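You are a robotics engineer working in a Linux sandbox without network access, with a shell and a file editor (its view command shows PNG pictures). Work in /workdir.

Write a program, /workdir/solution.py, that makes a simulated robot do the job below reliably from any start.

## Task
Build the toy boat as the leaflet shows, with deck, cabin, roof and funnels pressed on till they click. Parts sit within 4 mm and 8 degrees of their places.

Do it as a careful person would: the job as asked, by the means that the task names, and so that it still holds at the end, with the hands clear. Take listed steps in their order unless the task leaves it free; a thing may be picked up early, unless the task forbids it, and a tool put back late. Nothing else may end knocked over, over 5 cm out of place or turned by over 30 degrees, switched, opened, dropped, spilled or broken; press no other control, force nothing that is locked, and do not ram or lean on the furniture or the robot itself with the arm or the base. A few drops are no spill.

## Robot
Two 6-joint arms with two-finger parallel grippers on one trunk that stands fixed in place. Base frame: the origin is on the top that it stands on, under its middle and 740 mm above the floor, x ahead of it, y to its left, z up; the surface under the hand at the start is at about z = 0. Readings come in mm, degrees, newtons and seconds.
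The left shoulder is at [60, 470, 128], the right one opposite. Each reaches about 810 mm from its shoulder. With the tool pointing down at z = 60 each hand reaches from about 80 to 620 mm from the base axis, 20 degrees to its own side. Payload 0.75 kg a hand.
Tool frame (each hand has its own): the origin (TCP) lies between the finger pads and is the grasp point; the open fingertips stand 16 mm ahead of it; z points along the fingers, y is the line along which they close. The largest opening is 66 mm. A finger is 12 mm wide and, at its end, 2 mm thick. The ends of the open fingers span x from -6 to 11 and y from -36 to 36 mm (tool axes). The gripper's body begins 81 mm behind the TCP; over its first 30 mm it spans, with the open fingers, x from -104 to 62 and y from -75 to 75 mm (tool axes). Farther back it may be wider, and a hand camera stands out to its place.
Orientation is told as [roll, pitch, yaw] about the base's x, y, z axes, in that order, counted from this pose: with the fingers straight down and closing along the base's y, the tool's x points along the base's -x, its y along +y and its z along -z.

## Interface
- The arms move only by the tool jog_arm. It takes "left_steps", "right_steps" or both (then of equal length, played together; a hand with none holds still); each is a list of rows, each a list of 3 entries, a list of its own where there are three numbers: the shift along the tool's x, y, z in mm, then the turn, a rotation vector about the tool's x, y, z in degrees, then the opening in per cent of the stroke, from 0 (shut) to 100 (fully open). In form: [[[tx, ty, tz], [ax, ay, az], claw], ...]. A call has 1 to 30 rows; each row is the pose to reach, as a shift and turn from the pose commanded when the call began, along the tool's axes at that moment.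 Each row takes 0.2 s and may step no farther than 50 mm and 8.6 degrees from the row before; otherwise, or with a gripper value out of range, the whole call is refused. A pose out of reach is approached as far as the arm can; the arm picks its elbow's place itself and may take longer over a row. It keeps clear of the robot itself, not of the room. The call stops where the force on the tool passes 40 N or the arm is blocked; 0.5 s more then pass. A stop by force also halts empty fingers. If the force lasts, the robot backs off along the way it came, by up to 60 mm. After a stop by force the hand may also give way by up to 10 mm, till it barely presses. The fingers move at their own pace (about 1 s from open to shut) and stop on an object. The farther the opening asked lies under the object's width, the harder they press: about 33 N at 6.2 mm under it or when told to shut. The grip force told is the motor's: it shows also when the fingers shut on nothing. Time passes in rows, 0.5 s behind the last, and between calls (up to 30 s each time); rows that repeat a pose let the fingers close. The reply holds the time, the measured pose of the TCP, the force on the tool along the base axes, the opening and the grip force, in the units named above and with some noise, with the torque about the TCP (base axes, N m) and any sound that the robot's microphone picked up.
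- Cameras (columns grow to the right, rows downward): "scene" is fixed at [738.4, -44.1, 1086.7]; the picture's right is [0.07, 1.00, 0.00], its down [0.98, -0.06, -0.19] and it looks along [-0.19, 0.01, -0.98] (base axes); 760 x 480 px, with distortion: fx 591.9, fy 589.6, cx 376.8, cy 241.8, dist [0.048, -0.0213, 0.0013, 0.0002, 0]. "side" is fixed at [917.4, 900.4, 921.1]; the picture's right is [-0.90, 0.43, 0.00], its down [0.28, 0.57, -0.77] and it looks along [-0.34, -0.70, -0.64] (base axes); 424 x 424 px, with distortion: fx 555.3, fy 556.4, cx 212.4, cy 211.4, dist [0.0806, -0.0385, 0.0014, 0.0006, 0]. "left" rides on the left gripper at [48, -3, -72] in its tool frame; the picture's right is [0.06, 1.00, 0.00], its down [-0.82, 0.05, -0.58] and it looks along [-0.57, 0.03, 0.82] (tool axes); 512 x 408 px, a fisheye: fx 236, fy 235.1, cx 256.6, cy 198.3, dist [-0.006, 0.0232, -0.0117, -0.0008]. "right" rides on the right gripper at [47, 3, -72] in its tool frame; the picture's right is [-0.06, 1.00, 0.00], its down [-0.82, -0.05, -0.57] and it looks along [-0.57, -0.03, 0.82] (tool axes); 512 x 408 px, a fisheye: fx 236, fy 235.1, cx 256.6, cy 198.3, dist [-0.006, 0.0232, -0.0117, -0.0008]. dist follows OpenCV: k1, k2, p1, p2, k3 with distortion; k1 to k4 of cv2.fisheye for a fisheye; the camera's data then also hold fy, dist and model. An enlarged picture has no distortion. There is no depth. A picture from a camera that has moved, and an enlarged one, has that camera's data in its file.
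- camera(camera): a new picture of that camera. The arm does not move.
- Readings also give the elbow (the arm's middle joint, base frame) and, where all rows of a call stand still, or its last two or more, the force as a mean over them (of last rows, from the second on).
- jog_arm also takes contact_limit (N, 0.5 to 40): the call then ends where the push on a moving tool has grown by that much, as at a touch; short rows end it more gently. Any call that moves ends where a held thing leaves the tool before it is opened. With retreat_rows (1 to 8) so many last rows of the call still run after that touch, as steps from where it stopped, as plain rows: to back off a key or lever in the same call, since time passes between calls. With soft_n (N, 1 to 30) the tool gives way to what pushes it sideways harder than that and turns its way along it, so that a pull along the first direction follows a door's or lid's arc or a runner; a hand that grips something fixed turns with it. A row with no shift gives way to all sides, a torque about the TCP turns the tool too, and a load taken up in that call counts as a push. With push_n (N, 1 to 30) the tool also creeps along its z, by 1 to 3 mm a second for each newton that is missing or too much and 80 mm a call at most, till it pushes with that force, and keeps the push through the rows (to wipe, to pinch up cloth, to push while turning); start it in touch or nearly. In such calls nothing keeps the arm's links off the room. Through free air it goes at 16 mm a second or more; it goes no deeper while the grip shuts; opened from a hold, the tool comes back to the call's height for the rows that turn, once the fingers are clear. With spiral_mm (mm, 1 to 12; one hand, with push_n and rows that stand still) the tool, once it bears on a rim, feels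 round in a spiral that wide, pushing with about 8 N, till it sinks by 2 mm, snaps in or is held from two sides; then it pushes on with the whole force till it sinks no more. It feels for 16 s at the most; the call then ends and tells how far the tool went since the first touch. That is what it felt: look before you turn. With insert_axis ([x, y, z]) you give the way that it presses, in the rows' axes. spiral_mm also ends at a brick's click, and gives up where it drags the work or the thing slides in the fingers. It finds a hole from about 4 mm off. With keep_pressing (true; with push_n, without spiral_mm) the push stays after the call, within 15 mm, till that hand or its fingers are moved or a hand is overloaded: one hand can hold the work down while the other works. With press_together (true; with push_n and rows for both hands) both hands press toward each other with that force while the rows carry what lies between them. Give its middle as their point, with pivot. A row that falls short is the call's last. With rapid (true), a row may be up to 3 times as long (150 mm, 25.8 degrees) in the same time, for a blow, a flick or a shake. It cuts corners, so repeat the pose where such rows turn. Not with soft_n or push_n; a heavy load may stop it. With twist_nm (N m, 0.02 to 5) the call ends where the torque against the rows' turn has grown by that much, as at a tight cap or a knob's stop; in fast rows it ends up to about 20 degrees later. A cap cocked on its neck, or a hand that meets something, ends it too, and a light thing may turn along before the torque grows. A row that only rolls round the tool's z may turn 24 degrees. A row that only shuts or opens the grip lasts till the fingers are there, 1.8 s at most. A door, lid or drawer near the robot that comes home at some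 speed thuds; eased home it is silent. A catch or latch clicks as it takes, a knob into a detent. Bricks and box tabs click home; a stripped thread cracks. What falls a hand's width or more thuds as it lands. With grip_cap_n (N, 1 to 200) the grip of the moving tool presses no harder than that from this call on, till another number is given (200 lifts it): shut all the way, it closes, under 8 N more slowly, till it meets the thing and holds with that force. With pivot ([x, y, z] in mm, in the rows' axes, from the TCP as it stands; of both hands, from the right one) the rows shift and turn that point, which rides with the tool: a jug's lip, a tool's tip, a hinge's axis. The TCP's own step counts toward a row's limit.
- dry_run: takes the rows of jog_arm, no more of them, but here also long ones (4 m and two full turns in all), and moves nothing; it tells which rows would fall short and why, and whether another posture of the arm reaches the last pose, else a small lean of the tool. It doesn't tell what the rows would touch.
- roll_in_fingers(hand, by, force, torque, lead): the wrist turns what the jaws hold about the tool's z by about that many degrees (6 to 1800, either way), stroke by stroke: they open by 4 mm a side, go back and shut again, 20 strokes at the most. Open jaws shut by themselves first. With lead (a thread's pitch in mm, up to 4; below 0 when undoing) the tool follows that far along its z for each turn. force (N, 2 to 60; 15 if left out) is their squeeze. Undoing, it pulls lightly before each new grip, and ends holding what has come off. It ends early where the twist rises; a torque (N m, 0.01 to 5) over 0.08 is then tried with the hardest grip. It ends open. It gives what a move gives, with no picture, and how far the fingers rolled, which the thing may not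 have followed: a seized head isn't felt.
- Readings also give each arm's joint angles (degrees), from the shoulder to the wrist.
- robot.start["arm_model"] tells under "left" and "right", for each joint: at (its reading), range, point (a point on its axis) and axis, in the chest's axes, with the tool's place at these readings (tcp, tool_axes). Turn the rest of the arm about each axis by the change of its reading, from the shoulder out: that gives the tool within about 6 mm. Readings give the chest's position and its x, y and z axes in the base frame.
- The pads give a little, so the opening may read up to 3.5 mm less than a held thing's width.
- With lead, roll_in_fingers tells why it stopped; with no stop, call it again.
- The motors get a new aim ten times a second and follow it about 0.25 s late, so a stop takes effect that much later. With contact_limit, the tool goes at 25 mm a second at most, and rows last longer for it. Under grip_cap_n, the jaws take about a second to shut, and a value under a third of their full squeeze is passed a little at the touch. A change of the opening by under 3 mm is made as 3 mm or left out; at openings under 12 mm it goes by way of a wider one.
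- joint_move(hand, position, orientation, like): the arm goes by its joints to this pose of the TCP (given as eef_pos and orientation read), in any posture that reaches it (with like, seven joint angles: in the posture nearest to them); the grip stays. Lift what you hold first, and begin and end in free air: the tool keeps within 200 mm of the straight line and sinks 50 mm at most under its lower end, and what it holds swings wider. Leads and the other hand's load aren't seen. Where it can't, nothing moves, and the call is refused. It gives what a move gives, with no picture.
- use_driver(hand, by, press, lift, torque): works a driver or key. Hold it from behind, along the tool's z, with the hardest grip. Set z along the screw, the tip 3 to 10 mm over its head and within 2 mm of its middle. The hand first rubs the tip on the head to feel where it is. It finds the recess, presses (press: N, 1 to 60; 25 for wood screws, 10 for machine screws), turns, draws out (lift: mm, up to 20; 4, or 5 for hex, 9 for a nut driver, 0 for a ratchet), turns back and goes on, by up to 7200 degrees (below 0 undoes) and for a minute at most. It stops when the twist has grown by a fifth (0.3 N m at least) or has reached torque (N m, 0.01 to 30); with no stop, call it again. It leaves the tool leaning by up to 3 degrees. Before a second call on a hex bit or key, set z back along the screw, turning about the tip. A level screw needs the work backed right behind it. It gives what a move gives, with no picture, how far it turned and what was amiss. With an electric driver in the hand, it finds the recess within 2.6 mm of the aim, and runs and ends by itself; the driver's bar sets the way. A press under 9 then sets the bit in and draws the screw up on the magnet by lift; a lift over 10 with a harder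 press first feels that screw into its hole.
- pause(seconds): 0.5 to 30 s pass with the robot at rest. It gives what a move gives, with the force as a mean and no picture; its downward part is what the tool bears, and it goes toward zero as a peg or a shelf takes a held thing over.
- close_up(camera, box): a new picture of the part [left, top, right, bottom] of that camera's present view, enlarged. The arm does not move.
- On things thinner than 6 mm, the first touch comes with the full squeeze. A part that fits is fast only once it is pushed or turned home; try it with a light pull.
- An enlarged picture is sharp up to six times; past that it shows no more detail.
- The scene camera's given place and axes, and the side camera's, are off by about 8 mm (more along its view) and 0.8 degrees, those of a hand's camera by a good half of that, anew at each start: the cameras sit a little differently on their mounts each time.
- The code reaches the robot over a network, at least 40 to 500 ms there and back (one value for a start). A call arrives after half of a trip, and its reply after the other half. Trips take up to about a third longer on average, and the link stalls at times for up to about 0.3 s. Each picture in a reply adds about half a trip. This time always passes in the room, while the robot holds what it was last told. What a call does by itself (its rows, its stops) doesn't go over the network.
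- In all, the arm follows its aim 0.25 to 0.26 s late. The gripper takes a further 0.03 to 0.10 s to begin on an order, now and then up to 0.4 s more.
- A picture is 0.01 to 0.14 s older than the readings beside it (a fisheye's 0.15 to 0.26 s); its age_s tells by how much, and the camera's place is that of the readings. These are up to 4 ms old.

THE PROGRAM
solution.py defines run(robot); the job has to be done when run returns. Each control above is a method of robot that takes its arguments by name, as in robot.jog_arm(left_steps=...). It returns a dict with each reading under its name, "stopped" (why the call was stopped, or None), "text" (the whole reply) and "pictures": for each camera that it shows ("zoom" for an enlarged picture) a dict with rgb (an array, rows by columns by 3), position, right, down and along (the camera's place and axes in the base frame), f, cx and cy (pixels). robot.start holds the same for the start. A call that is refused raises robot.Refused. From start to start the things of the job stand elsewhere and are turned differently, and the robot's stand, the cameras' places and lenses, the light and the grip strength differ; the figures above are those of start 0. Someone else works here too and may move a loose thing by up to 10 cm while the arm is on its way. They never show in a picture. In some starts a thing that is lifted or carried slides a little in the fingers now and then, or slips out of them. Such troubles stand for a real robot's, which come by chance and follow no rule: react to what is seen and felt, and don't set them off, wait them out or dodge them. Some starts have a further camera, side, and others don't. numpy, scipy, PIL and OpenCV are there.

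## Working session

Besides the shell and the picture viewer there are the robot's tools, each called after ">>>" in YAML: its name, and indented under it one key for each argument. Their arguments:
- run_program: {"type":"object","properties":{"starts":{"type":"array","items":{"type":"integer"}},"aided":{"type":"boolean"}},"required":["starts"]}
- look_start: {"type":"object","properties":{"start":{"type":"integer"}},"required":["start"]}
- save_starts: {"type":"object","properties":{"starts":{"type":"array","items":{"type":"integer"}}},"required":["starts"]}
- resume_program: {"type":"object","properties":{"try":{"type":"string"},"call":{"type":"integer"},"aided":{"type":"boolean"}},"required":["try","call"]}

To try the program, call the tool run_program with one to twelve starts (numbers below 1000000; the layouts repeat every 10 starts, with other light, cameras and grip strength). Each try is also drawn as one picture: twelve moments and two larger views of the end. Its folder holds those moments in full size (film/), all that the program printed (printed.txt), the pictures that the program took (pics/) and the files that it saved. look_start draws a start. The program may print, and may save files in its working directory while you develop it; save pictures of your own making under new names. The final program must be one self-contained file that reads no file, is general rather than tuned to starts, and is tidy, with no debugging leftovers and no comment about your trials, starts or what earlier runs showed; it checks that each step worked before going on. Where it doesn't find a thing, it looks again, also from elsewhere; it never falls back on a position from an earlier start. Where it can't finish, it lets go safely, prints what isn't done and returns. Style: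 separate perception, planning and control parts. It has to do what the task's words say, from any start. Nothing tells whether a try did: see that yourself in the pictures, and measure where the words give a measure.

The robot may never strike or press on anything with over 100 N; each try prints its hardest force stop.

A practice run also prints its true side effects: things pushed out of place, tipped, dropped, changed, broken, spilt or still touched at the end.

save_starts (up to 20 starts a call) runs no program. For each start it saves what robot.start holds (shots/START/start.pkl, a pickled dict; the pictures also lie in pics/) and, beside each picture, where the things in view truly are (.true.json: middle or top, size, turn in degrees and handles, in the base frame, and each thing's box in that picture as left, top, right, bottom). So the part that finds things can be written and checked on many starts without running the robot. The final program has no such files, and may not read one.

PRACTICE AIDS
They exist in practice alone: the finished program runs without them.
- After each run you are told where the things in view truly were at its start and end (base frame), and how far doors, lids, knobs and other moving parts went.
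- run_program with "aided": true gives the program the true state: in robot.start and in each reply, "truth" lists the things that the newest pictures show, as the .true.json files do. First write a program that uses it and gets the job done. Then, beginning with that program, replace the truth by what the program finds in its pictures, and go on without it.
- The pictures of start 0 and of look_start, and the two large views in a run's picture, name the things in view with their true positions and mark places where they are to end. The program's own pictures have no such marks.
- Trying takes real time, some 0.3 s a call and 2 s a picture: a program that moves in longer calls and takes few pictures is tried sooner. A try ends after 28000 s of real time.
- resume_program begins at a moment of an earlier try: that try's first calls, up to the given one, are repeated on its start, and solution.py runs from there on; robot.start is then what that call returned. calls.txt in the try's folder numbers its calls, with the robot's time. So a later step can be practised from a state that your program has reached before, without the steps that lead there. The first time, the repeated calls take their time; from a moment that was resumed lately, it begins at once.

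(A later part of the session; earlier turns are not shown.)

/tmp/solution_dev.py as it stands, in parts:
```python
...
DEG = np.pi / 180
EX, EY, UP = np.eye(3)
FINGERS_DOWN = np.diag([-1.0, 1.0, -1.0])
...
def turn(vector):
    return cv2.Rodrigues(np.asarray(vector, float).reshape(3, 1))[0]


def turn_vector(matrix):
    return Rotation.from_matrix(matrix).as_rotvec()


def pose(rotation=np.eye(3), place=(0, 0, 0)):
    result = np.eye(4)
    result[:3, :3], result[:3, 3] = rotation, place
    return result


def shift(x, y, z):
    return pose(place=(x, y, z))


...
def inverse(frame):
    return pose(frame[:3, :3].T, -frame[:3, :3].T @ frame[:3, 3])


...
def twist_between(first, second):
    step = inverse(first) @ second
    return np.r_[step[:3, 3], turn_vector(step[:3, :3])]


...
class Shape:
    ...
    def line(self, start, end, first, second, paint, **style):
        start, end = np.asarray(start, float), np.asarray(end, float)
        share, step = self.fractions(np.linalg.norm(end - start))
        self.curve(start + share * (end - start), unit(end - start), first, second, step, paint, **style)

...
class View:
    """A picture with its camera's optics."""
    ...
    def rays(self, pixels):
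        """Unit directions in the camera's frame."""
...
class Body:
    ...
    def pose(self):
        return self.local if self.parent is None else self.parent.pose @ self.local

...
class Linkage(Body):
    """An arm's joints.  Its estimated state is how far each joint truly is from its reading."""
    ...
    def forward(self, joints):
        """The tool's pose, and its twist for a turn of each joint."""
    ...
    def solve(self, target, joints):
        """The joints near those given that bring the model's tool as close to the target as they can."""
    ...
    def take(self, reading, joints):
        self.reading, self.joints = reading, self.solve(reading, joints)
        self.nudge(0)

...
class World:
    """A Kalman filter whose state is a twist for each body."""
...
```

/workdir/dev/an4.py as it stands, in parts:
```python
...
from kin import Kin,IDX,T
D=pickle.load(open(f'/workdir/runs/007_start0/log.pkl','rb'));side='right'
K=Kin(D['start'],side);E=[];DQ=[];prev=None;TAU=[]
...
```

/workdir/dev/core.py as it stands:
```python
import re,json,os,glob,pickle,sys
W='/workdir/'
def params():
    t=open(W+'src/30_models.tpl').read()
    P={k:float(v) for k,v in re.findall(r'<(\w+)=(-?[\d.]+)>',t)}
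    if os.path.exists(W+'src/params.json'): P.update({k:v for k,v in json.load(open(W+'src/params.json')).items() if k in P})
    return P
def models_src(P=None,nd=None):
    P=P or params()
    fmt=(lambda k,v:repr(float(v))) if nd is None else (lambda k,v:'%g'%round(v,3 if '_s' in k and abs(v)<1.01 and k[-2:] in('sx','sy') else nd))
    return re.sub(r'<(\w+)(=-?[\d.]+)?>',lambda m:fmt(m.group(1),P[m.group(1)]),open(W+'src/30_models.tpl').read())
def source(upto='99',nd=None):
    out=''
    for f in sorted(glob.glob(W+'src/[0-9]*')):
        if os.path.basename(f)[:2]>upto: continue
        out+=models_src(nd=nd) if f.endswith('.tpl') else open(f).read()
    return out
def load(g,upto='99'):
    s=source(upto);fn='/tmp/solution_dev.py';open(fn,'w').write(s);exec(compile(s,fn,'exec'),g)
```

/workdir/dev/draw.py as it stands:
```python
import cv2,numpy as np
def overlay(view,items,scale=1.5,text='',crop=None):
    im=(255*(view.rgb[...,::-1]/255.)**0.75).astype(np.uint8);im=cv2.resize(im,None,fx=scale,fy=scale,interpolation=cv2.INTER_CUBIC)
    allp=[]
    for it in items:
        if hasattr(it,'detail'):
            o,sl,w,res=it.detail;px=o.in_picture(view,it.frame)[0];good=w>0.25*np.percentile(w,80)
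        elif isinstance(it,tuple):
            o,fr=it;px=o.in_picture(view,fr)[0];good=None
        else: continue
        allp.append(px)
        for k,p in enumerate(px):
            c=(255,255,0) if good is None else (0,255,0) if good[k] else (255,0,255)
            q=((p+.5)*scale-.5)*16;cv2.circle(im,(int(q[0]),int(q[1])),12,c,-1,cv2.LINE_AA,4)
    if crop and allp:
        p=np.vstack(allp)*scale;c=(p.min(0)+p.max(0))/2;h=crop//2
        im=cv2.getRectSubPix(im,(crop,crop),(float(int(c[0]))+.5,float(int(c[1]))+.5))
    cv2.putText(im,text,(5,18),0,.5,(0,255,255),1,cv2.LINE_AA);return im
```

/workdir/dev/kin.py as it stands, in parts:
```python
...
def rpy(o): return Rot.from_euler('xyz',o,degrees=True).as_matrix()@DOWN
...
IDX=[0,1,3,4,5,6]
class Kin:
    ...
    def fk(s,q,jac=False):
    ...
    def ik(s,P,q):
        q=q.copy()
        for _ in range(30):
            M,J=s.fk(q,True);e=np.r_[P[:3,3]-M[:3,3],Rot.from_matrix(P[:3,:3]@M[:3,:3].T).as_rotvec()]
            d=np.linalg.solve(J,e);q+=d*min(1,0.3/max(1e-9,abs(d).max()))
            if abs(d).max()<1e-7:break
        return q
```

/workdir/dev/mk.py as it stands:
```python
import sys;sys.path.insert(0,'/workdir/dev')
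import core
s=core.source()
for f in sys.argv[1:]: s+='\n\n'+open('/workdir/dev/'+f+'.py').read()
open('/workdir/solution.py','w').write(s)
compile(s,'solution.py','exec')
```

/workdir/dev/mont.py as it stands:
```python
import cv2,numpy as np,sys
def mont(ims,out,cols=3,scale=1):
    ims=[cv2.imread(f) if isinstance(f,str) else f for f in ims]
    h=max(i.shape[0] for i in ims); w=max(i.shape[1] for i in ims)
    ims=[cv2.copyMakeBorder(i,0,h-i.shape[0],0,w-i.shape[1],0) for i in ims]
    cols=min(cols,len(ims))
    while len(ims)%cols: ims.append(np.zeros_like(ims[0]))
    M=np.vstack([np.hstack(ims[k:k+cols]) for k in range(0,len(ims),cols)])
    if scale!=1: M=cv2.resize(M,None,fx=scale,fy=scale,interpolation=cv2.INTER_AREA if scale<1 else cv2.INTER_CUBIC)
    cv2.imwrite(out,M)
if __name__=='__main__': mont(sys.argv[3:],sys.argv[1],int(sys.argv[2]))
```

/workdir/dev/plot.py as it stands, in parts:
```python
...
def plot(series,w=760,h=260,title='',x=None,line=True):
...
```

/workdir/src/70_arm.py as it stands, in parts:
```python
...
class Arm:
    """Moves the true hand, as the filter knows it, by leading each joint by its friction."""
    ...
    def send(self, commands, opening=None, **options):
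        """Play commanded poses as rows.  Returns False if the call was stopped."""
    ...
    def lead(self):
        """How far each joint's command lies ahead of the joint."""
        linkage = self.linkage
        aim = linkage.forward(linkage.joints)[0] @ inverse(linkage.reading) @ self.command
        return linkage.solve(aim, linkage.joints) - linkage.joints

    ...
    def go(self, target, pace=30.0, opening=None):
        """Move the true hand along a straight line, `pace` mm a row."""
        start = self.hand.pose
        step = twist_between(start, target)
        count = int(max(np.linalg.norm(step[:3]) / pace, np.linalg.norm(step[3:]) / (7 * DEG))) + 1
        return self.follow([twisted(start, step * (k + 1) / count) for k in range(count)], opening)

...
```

```bash
cd /workdir && cat dev/plot.py | head -20; cat > dev/an8.py <<'E'
from fit1 import *
core.load(globals(),'59')
D=pickle.load(open(sys.argv[1]+'/log.pkl','rb'));K=Linkage('r',D['model']['right'],shift(0,0,128));q0,F0=D['q0'],D['F0']
J=K.forward(q0)[1];P=F0@K.forward(q0)[0]
im=np.full((800,1260,3),255,np.uint8)
for tag,js in(('a',[0,2]),('b',[3,4]),('c',[1,5])):
    L=[l for l in D['log'] if l[0]==tag];C=np.array([l[1] for l in L])/DEG
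    T=np.array([twist_between(L[0][2],l[2]) for l in L]);w=np.r_[1,1,1,60,60,60]
    Q=np.linalg.lstsq(J[:,js]*w[:,None],(T*w).T,rcond=None)[0].T/DEG
    for n,j in enumerate(js):
        ox,oy=210+420*(j%3),200+400*(j//3);s=190/np.abs(C[:,j]).max()
        p=np.c_[ox+C[:,j]*s,oy-Q[:,n]*s].astype(np.int32);cv2.polylines(im,[p],False,(200,0,0),1,cv2.LINE_AA)
        for x in p: cv2.circle(im,tuple(x.tolist()),2,(0,0,255),-1)
        cv2.line(im,(ox-190,oy+190),(ox+190,oy-190),(180,180,180));cv2.putText(im,'j%d +-%.1f'%(j,190/s),(ox-190,oy-170),0,.6,0)
cv2.imwrite('v/a.png',im)
for l in D['log']:
    if l[0] in 'de': print(l[0],l[2][:3,3]-(F0@K.forward(q0+l[1])[0])[:3,3],(K.solve(inverse(F0)@l[2],q0)-q0-l[1])/DEG)
E
python dev/an8.py runs/011_start3
```

```text
import cv2,numpy as np
COL=[(200,0,0),(0,0,220),(0,150,0),(180,0,180),(0,140,200),(120,120,0),(0,0,0)]
def plot(series,w=760,h=260,title='',x=None,line=True):
    im=np.full((h,w,3),255,np.uint8)
    ys=np.concatenate([np.asarray(s,float) for s in series]);lo,hi=np.nanmin(ys),np.nanmax(ys);pad=(hi-lo)*.06+1e-9;lo-=pad;hi+=pad
    xs=[np.arange(len(s)) if x is None else np.asarray(x[i] if isinstance(x,list) else x) for i,s in enumerate(series)]
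    x0,x1=min(v.min() for v in xs),max(v.max() for v in xs)
    X=lambda v:int(45+(v-x0)/(x1-x0+1e-9)*(w-55));Y=lambda v:int(h-15-(v-lo)/(hi-lo)*(h-20))
    def ticks(lo,hi):
        st=10**np.floor(np.log10((hi-lo)/4+1e-12));st*=next(m for m in (1,2,5,10) if (hi-lo)/(st*m)<=8)
        return np.arange(np.ceil(lo/st)*st,hi,st)
    for t in ticks(lo,hi): cv2.line(im,(45,Y(t)),(w,Y(t)),(225,)*3);cv2.putText(im,'%.4g'%round(t,6),(2,Y(t)+4),0,.38,(0,0,0))
    for t in ticks(x0,x1): cv2.line(im,(X(t),0),(X(t),h-15),(235,)*3);cv2.putText(im,'%.4g'%round(t,6),(X(t)-8,h-3),0,.38,(0,0,0))
    for k,(s,xx) in enumerate(zip(series,xs)):
        p=[(X(a),Y(b)) for a,b in zip(xx,s) if np.isfinite(b)]
        for i,q in enumerate(p):
            cv2.circle(im,q,2,COL[k%7],-1)
            if line and i: cv2.line(im,p[i-1],q,COL[k%7],1,cv2.LINE_AA)
    cv2.putText(im,title,(50,14),0,.45,(0,0,0));return im
d [ -0.1  -0.6 -10.5] [-0.03  1.11 -0.03 -0.03  0.12 -0.02]
d [ -2.1  -4.  -23.7] [-0.13  1.92  0.91  0.05 -0.13 -0.08]
d [ -0.3  -2.4 -13.9] [-0.19  1.16  0.48  0.15 -0.14 -0.27]
d [ -1.6  -3.3 -15.7] [-0.11  1.25  0.59  0.02  0.17 -0.22]
d [ -1.7  -3.1 -16.8] [-0.1   1.44  0.44  0.05  0.32 -0.04]
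d [ -0.45  -1.55 -16.98] [-0.02  1.64  0.23 -0.17 -0.04  0.23]
d [ -1.99  -1.03 -16.43] [ 0.1   1.43  0.49 -0.03 -0.17  0.08]
d [ -1.57  -0.66 -12.22] [ 0.06  0.95  0.58  0.06 -0.41 -0.04]
d [ -1.91  -1.2  -12.8 ] [ 0.14  0.97  0.62 -0.22 -0.27  0.23]
d [ -0.27  -2.21 -13.06] [-0.14  1.24  0.17  0.02  0.21 -0.09]
e [ -0.8  -3.  -14.1] [-0.16  1.2   0.4   0.05  0.21 -0.01]
e [ -2.8  -1.  -16.9] [ 0.19  1.49  0.42 -0.13  0.09  0.23]
e [ -1.5  -1.7 -17. ] [ 0.    1.51  0.44 -0.01 -0.04  0.18]
e [ -0.8  -3.3 -14.3] [-0.19  0.98  0.86  0.07 -0.34 -0.32]
e [  0.4  -2.  -11.1] [-0.19  1.12  0.03  0.07  0.26 -0.32]
e [ -1.31  -0.59 -14.84] [ 0.08  1.42  0.22 -0.06 -0.04  0.18]
e [ -1.04  -2.83 -13.84] [-0.07  1.08  0.57 -0.15 -0.01  0.18]
e [ -2.2   -2.71 -16.1 ] [-0.01  1.19  0.78 -0.01 -0.09  0.16]
e [ -1.93  -2.05 -16.96] [-0.02  1.36  0.7   0.09 -0.21 -0.17]
e [ -2.38  -2.73 -16.21] [ 0.01  1.1   0.99 -0.05 -0.34  0.06]
```

View /workdir/v/a.png

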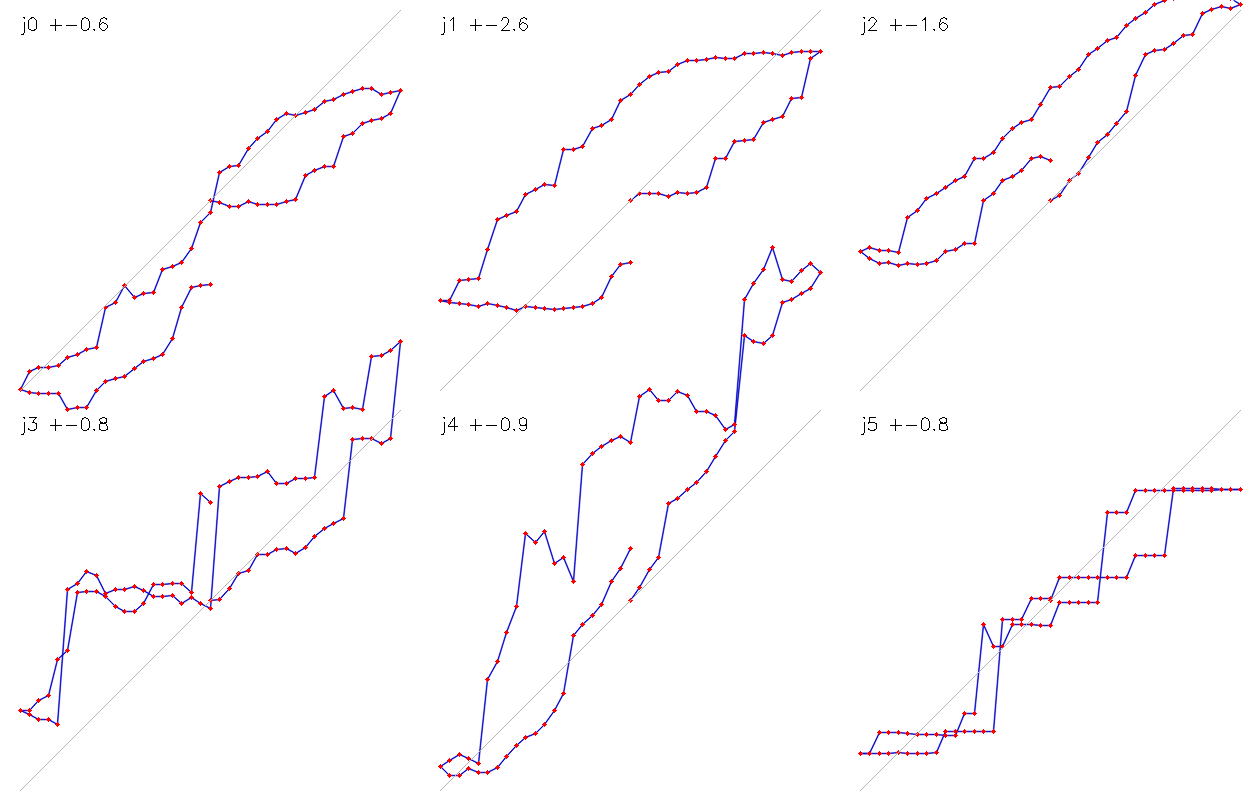

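```bash
cd /workdir && python - <<'E'
import sys;sys.path.insert(0,'dev')
from fit1 import *
D=pickle.load(open('runs/005_start4/log.pkl','rb'));st=D['start']
n=0
for l in D['log']:
    if l['kind']=='pic' and l['box'] and n<40:
        n+=1
        if n%5: continue
        p=l['pic'];w=View(st['pictures'][l['cam']]);b=np.array(l['box'],float);v=View(p)
        r=w.rays(np.array([[b[0],(b[1]+b[3])/2],[b[2],(b[1]+b[3])/2],[(b[0]+b[2])/2,b[1]],[(b[0]+b[2])/2,b[3]]]))
        print(l['cam'],b,v.size,p['f'],p['cx'],p['cy'],'fov',2*np.arctan(v.size/2/p['f'])/DEG,np.arccos(r[0]@r[1])/DEG,np.arccos(r[2]@r[3])/DEG,p['position'],p['right'])
E
cat dev/exp_base.py | sed -n 30,68p | cut -c1-200
```

```text
scene [516. 193. 576. 254.] [760 479] 4710.8 -940.4 383.3 fov [9.22 5.82] 5.2389373216749755 5.588853789984692 [ 861.5   13.2 1016.3] [-0.13  0.99  0.  ]
scene [447. 208. 509. 270.] [760 479] 4631.2 -398.3 261.2 fov [9.38 5.92] 5.717596476465488 5.835478494980571 [ 861.5   13.2 1016.3] [-0.13  0.99  0.  ]
side [280. 248. 317. 286.] [424 424] 6225.6 -749.9 -408.0 fov [3.9 3.9] 3.683235008455927 3.808656666075603 [1119.4  787.4 1454. ] [-0.8  0.6  0. ]
side [208. 258. 245. 294.] [424 424] 6373.1 50.2 -526.4 fov [3.81 3.81] 3.781953579951988 3.639886606780685 [1119.4  787.4 1454. ] [-0.8  0.6  0. ]
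right [119.  23. 394. 297.] [512 512] 302.2 256.1 342.6 fov [80.54 80.54] 66.4019914956311 66.71180878969503 [ 452.8 -442.8  169.9] [-0.73  0.69  0.02]
right [203.  71. 312. 180.] [512 512] 955.0 251.4 586.5 fov [30.01 30.01] 26.04353386520843 26.565990614467083 [ 606.6 -377.1  167.4] [-0.99 -0.11  0.  ]
right [106.   0. 369. 253.] [512 512] 289.6 306.4 418.4 fov [82.95 82.95] 62.68086997091049 61.438990244315626 [450.8 -36.3 184.5] [0.8  0.59 0.14]
right [150. 100. 362. 300.] [512 512] 494.4 257.6 251.3 fov [54.75 54.75] 51.48729760893486 48.76084129130873 [371.1 -85.5 248.7] [-0.45  0.89  0.  ]
        ps=[T(rv(w*k/n)@A[:3,:3],A[:3,3]+d*k/n) for k in range(1,n+1)]+[P]*hold
        for k in range(0,len(ps),30): s.rows(ps[k:k+30],**kw)
        return s.r
    def shift(s,d,**kw):
        P=s.cmd.copy();P[:3,3]+=d;return s.go(P,**kw)
    def claw(s,g,n=1): return s.rows([s.cmd]*n,[g]*n)
    def show(s,tag=''):
        M=s.meas();e=M[:3,3]-s.cmd[:3,3];w=np.degrees(Rot.from_matrix(M[:3,:3]@s.cmd[:3,:3].T).as_rotvec())
        print(tag,'cmd',s.cmd[:3,3].round(1),'err',e.round(1),w.round(1),'F',s.r[s.side+'_wrist_force'],'w',s.r[s.side+'_grip_width'],s.r[s.side+'_grip_force'])
def pic(robot,cam,box=None,tag=''):
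    r=robot.camera(camera=cam) if box is None else robot.close_up(camera=cam,box=box)
    p=r['pictures'][cam if box is None else 'zoom']
    LOG.append(dict(kind='pic',cam=cam,box=box,tag=tag,pic=p,r={k:v for k,v in r.items() if k!='pictures'}))
    return p
def save(robot,name='log.pkl'):
    pickle.dump(dict(start=robot.start,log=LOG),open(name,'wb'))
def camT(p): return T(np.array([p['right'],p['down'],p['along']]).T,p['position'])
def proj(p,Pc):
    Pc=np.atleast_2d(Pc);k=p.get('dist');m=p.get('model');x,y,z=Pc.T
    if m=='fisheye':
        r=np.hypot(x,y);th=np.arctan2(r,z);t2=th*th;s=th*(1+t2*(k[0]+t2*(k[1]+t2*(k[2]+t2*k[3]))))/np.maximum(r,1e-9);u,v=x*s,y*s
    else:
        u,v=x/z,y/z
        if m=='radial':
            r2=u*u+v*v;s=1+r2*(k[0]+r2*(k[1]+r2*k[4]));u,v=u*s+2*k[2]*u*v+k[3]*(r2+2*u*u),v*s+k[2]*(r2+2*v*v)+2*k[3]*u*v
    return np.c_[p['f']*u+p['cx'],p.get('fy',p['f'])*v+p['cy']]
def zoom_at(robot,cam,base,pos,rad,tag=''):
    Pc=np.linalg.inv(camT(base))@np.r_[pos,1];c=proj(base,Pc[:3])[0];h=base['f']*rad/np.linalg.norm(Pc[:3])
    H,W=base['rgb'].shape[:2]
    box=[max(0,c[0]-h),max(0,c[1]-h),min(W,c[0]+h),min(H,c[1]+h)]
    if box[2]-box[0]<8 or box[3]-box[1]<8: return None
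    return pic(robot,cam,[int(round(b)) for b in box],tag)
def wrist_dist(side,P):
    w=P[:3,3]-200*P[:3,2];return np.linalg.norm(w-[60,470 if side=='left' else -470,128])
def reachable(side,p,yaw,lim=590,t0=0):
    sh=np.array([60,470 if side=='left' else -470]);d=np.array(p[:2])-sh;ax=np.array([d[1],-d[0],0])/np.linalg.norm(d)
    for t in range(t0,60,2):
        P=tool(p,yaw,0);P[:3,:3]=rv(ax*np.radians(t))@P[:3,:3]
        if wrist_dist(side,P)<lim: return P
```

```bash
cd /workdir && cat > dev/an9.py <<'E'
import sys;sys.path.insert(0,'/workdir/dev')
from tune import *
from kin import Kin,IDX,T
from plot import plot
for run in('007_start0',):
  D=pickle.load(open(f'/workdir/runs/{run}/log.pkl','rb'));side='right'
  K=Kin(D['start'],side);E=[];TAU=[]
  for l in [l for l in D['log'] if l['kind']=='jog' and l['side']==side][:60]:
    r=l['r'];q=np.radians(r[side+'_joint angles'])[IDX];M=T(rpy(r[side+'_orientation']),r[side+'_eef_pos'])
    F,J=K.fk(q,True);e=K.ik(F@np.linalg.inv(M)@l['cmd'],q)-q
    E.append(np.degrees(e));TAU.append(-J.T@np.r_[r[side+'_wrist_force'],1000*np.array(r[side+'_torque'])]/1000)
  E,TAU=np.array(E),np.array(TAU)
  for j in range(6):
    p=np.polyfit(E[:,j],TAU[:,j],1);print(j,'Nm/deg %.3f Nm/rad %.0f zero at %.2f res %.2f corr %.2f'%(p[0],p[0]/DEG,-p[1]/p[0],np.std(TAU[:,j]-np.polyval(p,E[:,j])),np.corrcoef(E[:,j],TAU[:,j])[0,1]))
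  mont([plot([TAU[:,j]],420,300,'j%d'%j,E[:,j],False) for j in range(6)],'v/a.png',3)
E
python dev/an9.py
```

```text
0 Nm/deg 0.433 Nm/rad 25 zero at 0.03 res 0.26 corr 0.31
1 Nm/deg 0.356 Nm/rad 20 zero at -0.60 res 1.00 corr 0.36
2 Nm/deg 1.734 Nm/rad 99 zero at -0.38 res 1.26 corr 0.63
3 Nm/deg 0.228 Nm/rad 13 zero at 0.03 res 0.11 corr 0.33
4 Nm/deg 0.261 Nm/rad 15 zero at 0.05 res 1.11 corr 0.08
5 Nm/deg 0.025 Nm/rad 1 zero at -0.00 res 0.02 corr 0.31
```

View /workdir/v/a.png

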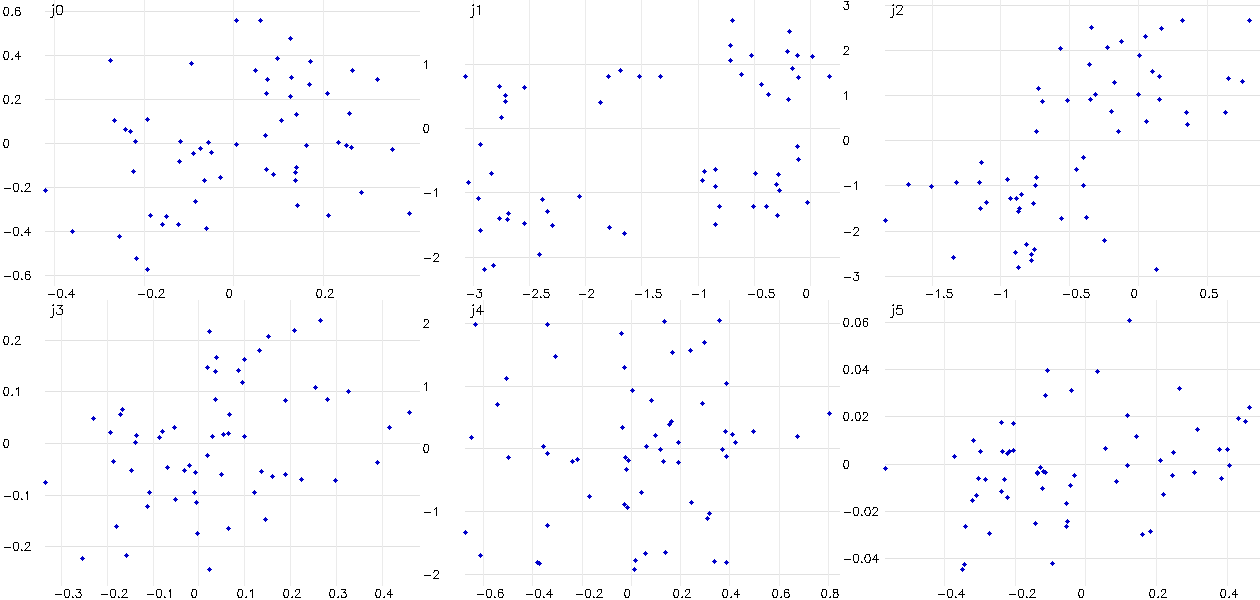

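```bash
cd /workdir && cat > dev/e9.py <<'E'
import pickle
def tool(p,yaw=0,tilt=0): return pose(turn(UP*yaw*DEG)@turn(-EY*tilt*DEG)@FINGERS_DOWN,p)
def run(robot):
    np.set_printoptions(suppress=True,precision=2,linewidth=200)
    W=World();R=Arm(robot,'right',W);K=R.linkage;rng=np.random.default_rng(0);log=[]
    def sync(P): R.take(robot.joint_move(hand='right',position=P[:3,3].tolist(),orientation=Rotation.from_matrix(P[:3,:3]@FINGERS_DOWN).as_euler('xyz',degrees=True).tolist(),like=R.reply['right_joint angles']));R.command=P
    for c,yaw,tilt in(((385,-60),50,35),((385,-100),95,35),((375,-120),10,30),((380,-110),45,0)):
        P=tool([*c,60],yaw,tilt);R.go(P,opening=0);sync(P)
        for z in list(range(25,-14,-4))+list(range(-8,25,5)):
            ok=R.send([tool([*c,z],yaw,tilt)]*3)
            J=K.forward(K.joints)[1];Rm=K.reading[:3,:3];w=np.r_[Rm.T@R.force,Rm.T@np.array(R.reply['right_torque'])*1000]
            log.append((R.lead()/DEG,-J.T@w/1000,R.force,K.reading.copy(),R.command.copy()))
            if tilt==35 and yaw==50: print(z,K.reading[:3,3]-[*c,0],turn_vector(Rm@P[:3,:3].T)/DEG,R.force,log[-1][0],log[-1][1])
            if not ok: print(R.stopped);break
        R.go(P)
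    pickle.dump(log,open('log.pkl','wb'))
E
python dev/mk.py e9
```

```text
(no output)
```

>>> run_program:
  starts: [3]

```text
start 3: the program ran to its end; ended at 69 s after 47 calls; force stops 4, the hardest at 46 N; side effects: none; picture: runs/012_start3/film.png
truly, at the start (base frame, mm): boat hull middle [481.0, -47.0, 20.0], turned 89.0 degrees; ballast weight middle [611.0, -302.0, 15.0], turned 174.0 degrees; ballast weight middle [617.0, -252.0, 15.0], turned 174.0 degrees; paddle wheel axle middle [495.0, -260.0, 31.0], turned 174.0 degrees; boat mast middle [429.0, 258.0, 51.0], turned 92.0 degrees; toy captain middle [484.0, 261.0, 25.0], turned 92.0 degrees; orange lifebuoy middle [547.0, 255.0, 9.0], turned 92.0 degrees; white lifebuoy middle [611.0, 258.0, 9.0], turned 92.0 degrees; boat deck middle [513.0, -369.0, 22.0], turned 174.0 degrees; boat cabin middle [609.0, 151.0, 24.0], turned 92.0 degrees; cabin roof middle [529.0, 147.0, 15.0], turned 92.0 degrees; boat funnel middle [435.0, 118.0, 22.0], turned 92.0 degrees; boat funnel middle [432.0, 176.0, 22.0], turned 92.0 degrees; boat leaflet middle [198.0, 119.0, 133.0], turned 89.0 degrees; small red t-shirt middle [204.0, -254.0, 11.0], its own corners (two of the hem, then the upper outer ends) [[95.0, -281.0, 12.0], [95.0, -207.0, 8.0], [174.0, -188.0, 9.0], [176.0, -319.0, 11.0]], the middle of its top edge [92.0, -259.0, 8.0], 27% lying open; deck parts tray middle [524.0, -318.0, 7.0], turned 84.0 degrees
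truly, at the end (base frame, mm): boat hull middle [481.0, -47.0, 20.0], turned 89.0 degrees; ballast weight middle [611.0, -302.0, 15.0], turned 174.0 degrees; ballast weight middle [617.0, -252.0, 15.0], turned 174.0 degrees; paddle wheel axle middle [495.0, -260.0, 31.0], turned 174.0 degrees; boat mast middle [429.0, 258.0, 51.0], turned 92.0 degrees; toy captain middle [484.0, 261.0, 25.0], turned 92.0 degrees; orange lifebuoy middle [547.0, 255.0, 9.0], turned 92.0 degrees; white lifebuoy middle [611.0, 258.0, 9.0], turned 92.0 degrees; boat deck middle [513.0, -369.0, 22.0], turned 174.0 degrees; boat cabin middle [609.0, 151.0, 24.0], turned 92.0 degrees; cabin roof middle [529.0, 147.0, 15.0], turned 92.0 degrees; boat funnel middle [435.0, 118.0, 22.0], turned 92.0 degrees; boat funnel middle [432.0, 176.0, 22.0], turned 92.0 degrees; small red t-shirt middle [204.0, -254.0, 11.0], its own corners (two of the hem, then the upper outer ends) [[95.0, -281.0, 12.0], [95.0, -207.0, 8.0], [174.0, -188.0, 9.0], [176.0, -319.0, 11.0]], the middle of its top edge [92.0, -259.0, 8.0], 27% lying open; deck parts tray middle [524.0, -318.0, 7.0], turned 84.0 degrees; boat leaflet middle [198.0, 119.0, 133.0], turned 89.0 degrees
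25 [ 0.8  0.2 22.8] [-0.46  0.39  0.1 ] [1.3 1.4 2.5] [ 0.11 -0.46  0.57 -0.64 -0.69  0.79] [ 0.1   1.37  1.4   0.01  0.46 -0.01]
21 [ 1.3  0.1 19.5] [-0.46  0.39 -0.1 ] [-0.8  0.   6.3] [ 0.12 -0.41  0.66 -0.32 -0.84  0.32] [-0.31  3.05  1.79 -0.04  0.44 -0.02]
17 [ 1.3  0.2 19.4] [-0.31  0.26 -0.1 ] [-5.5 -6.4 15. ] [ 0.1   0.08  0.65 -0.37 -1.13  0.37] [-0.14  6.57  1.78 -0.   -0.07 -0.01]
13 [ 1.7  0.7 19.5] [ 0.08 -0.06 -0.1 ] [-4.  -5.9 13.6] [ 0.1   0.58  0.54 -0.3  -1.02  0.31] [ 0.32  6.07  1.87  0.    0.09 -0.04]
9 [ 1.7  0.8 19.4] [ 0.38 -0.32 -0.1 ] [-6.8 -9.6 19.2] [ 0.08  1.12  0.36 -0.23 -0.97  0.24] [ 0.38  8.39  2.03  0.   -0.11 -0.04]
5 [ 1.9  1.1 19.4] [ 0.69 -0.58  0.  ] [-7.8 -9.7 19. ] [ 0.1   1.63  0.24 -0.5  -0.96  0.61] [-0.04  8.25  1.75  0.02 -0.18  0.01]
1 [ 2.3  2.  19.5] [ 1.   -0.84 -0.1 ] [-10.3 -12.6  24.5] [ 0.03  2.08  0.27 -0.09 -1.05  0.09] [-0.05 10.68  2.24 -0.02 -0.19 -0.04]
-3 [ 3.3  3.5 19.6] [ 1.58 -1.22 -0.04] [-11.4 -15.2  26.7] [ 0.05  2.45  0.27 -0.4  -0.71  0.41] [ 0.32 11.59  2.08  0.04 -0.3  -0.01]
-7 [ 3.1  4.4 19.8] [ 1.86 -1.36  0.02] [-0.6  0.6  0.1] [-0.1  -0.23  0.18  0.15 -0.26 -0.18] [-0.45  0.21  0.21  0.02  0.18  0.04]
stopped in row 2 (right hand): the force on the tool passed its limit at 42 N (the readings are from after the stop); the commanded pose is now the measured one
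stopped in row 2 (right hand): the force on the tool passed its limit at 40 N (the readings are from after the stop); the commanded pose is now the measured one
stopped in row 2 (right hand): the force on the tool passed its limit at 44 N (the readings are from after the stop); the commanded pose is now the measured one
stopped in row 3 (right hand): the force on the tool passed its limit at 46 N (the readings are from after the stop); the commanded pose is now the measured one
```

```bash
cd /workdir && python - <<'E'
import sys;sys.path.insert(0,'dev')
import pickle,numpy as np
from plot import plot
from mont import mont
L=pickle.load(open('runs/012_start3/log.pkl','rb'));E=np.array([l[0] for l in L]);T=np.array([l[1] for l in L])
for j in range(6):
    p=np.polyfit(T[:,j],E[:,j],1);print(j,'Nm/deg %.3f Nm/rad %.0f zero at %.2f'%(1/p[0],57.3/p[0],p[1]))
mont([plot([T[:,j]],420,300,'j%d'%j,E[:,j],True) for j in range(6)],'v/a.png',3)
E
```

```text
0 Nm/deg 6.106 Nm/rad 350 zero at 0.05
1 Nm/deg 4.561 Nm/rad 261 zero at -0.69
2 Nm/deg 8.783 Nm/rad 503 zero at 0.07
3 Nm/deg -0.638 Nm/rad -37 zero at -0.08
4 Nm/deg 2.802 Nm/rad 161 zero at -0.55
5 Nm/deg 0.115 Nm/rad 7 zero at 0.10
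```

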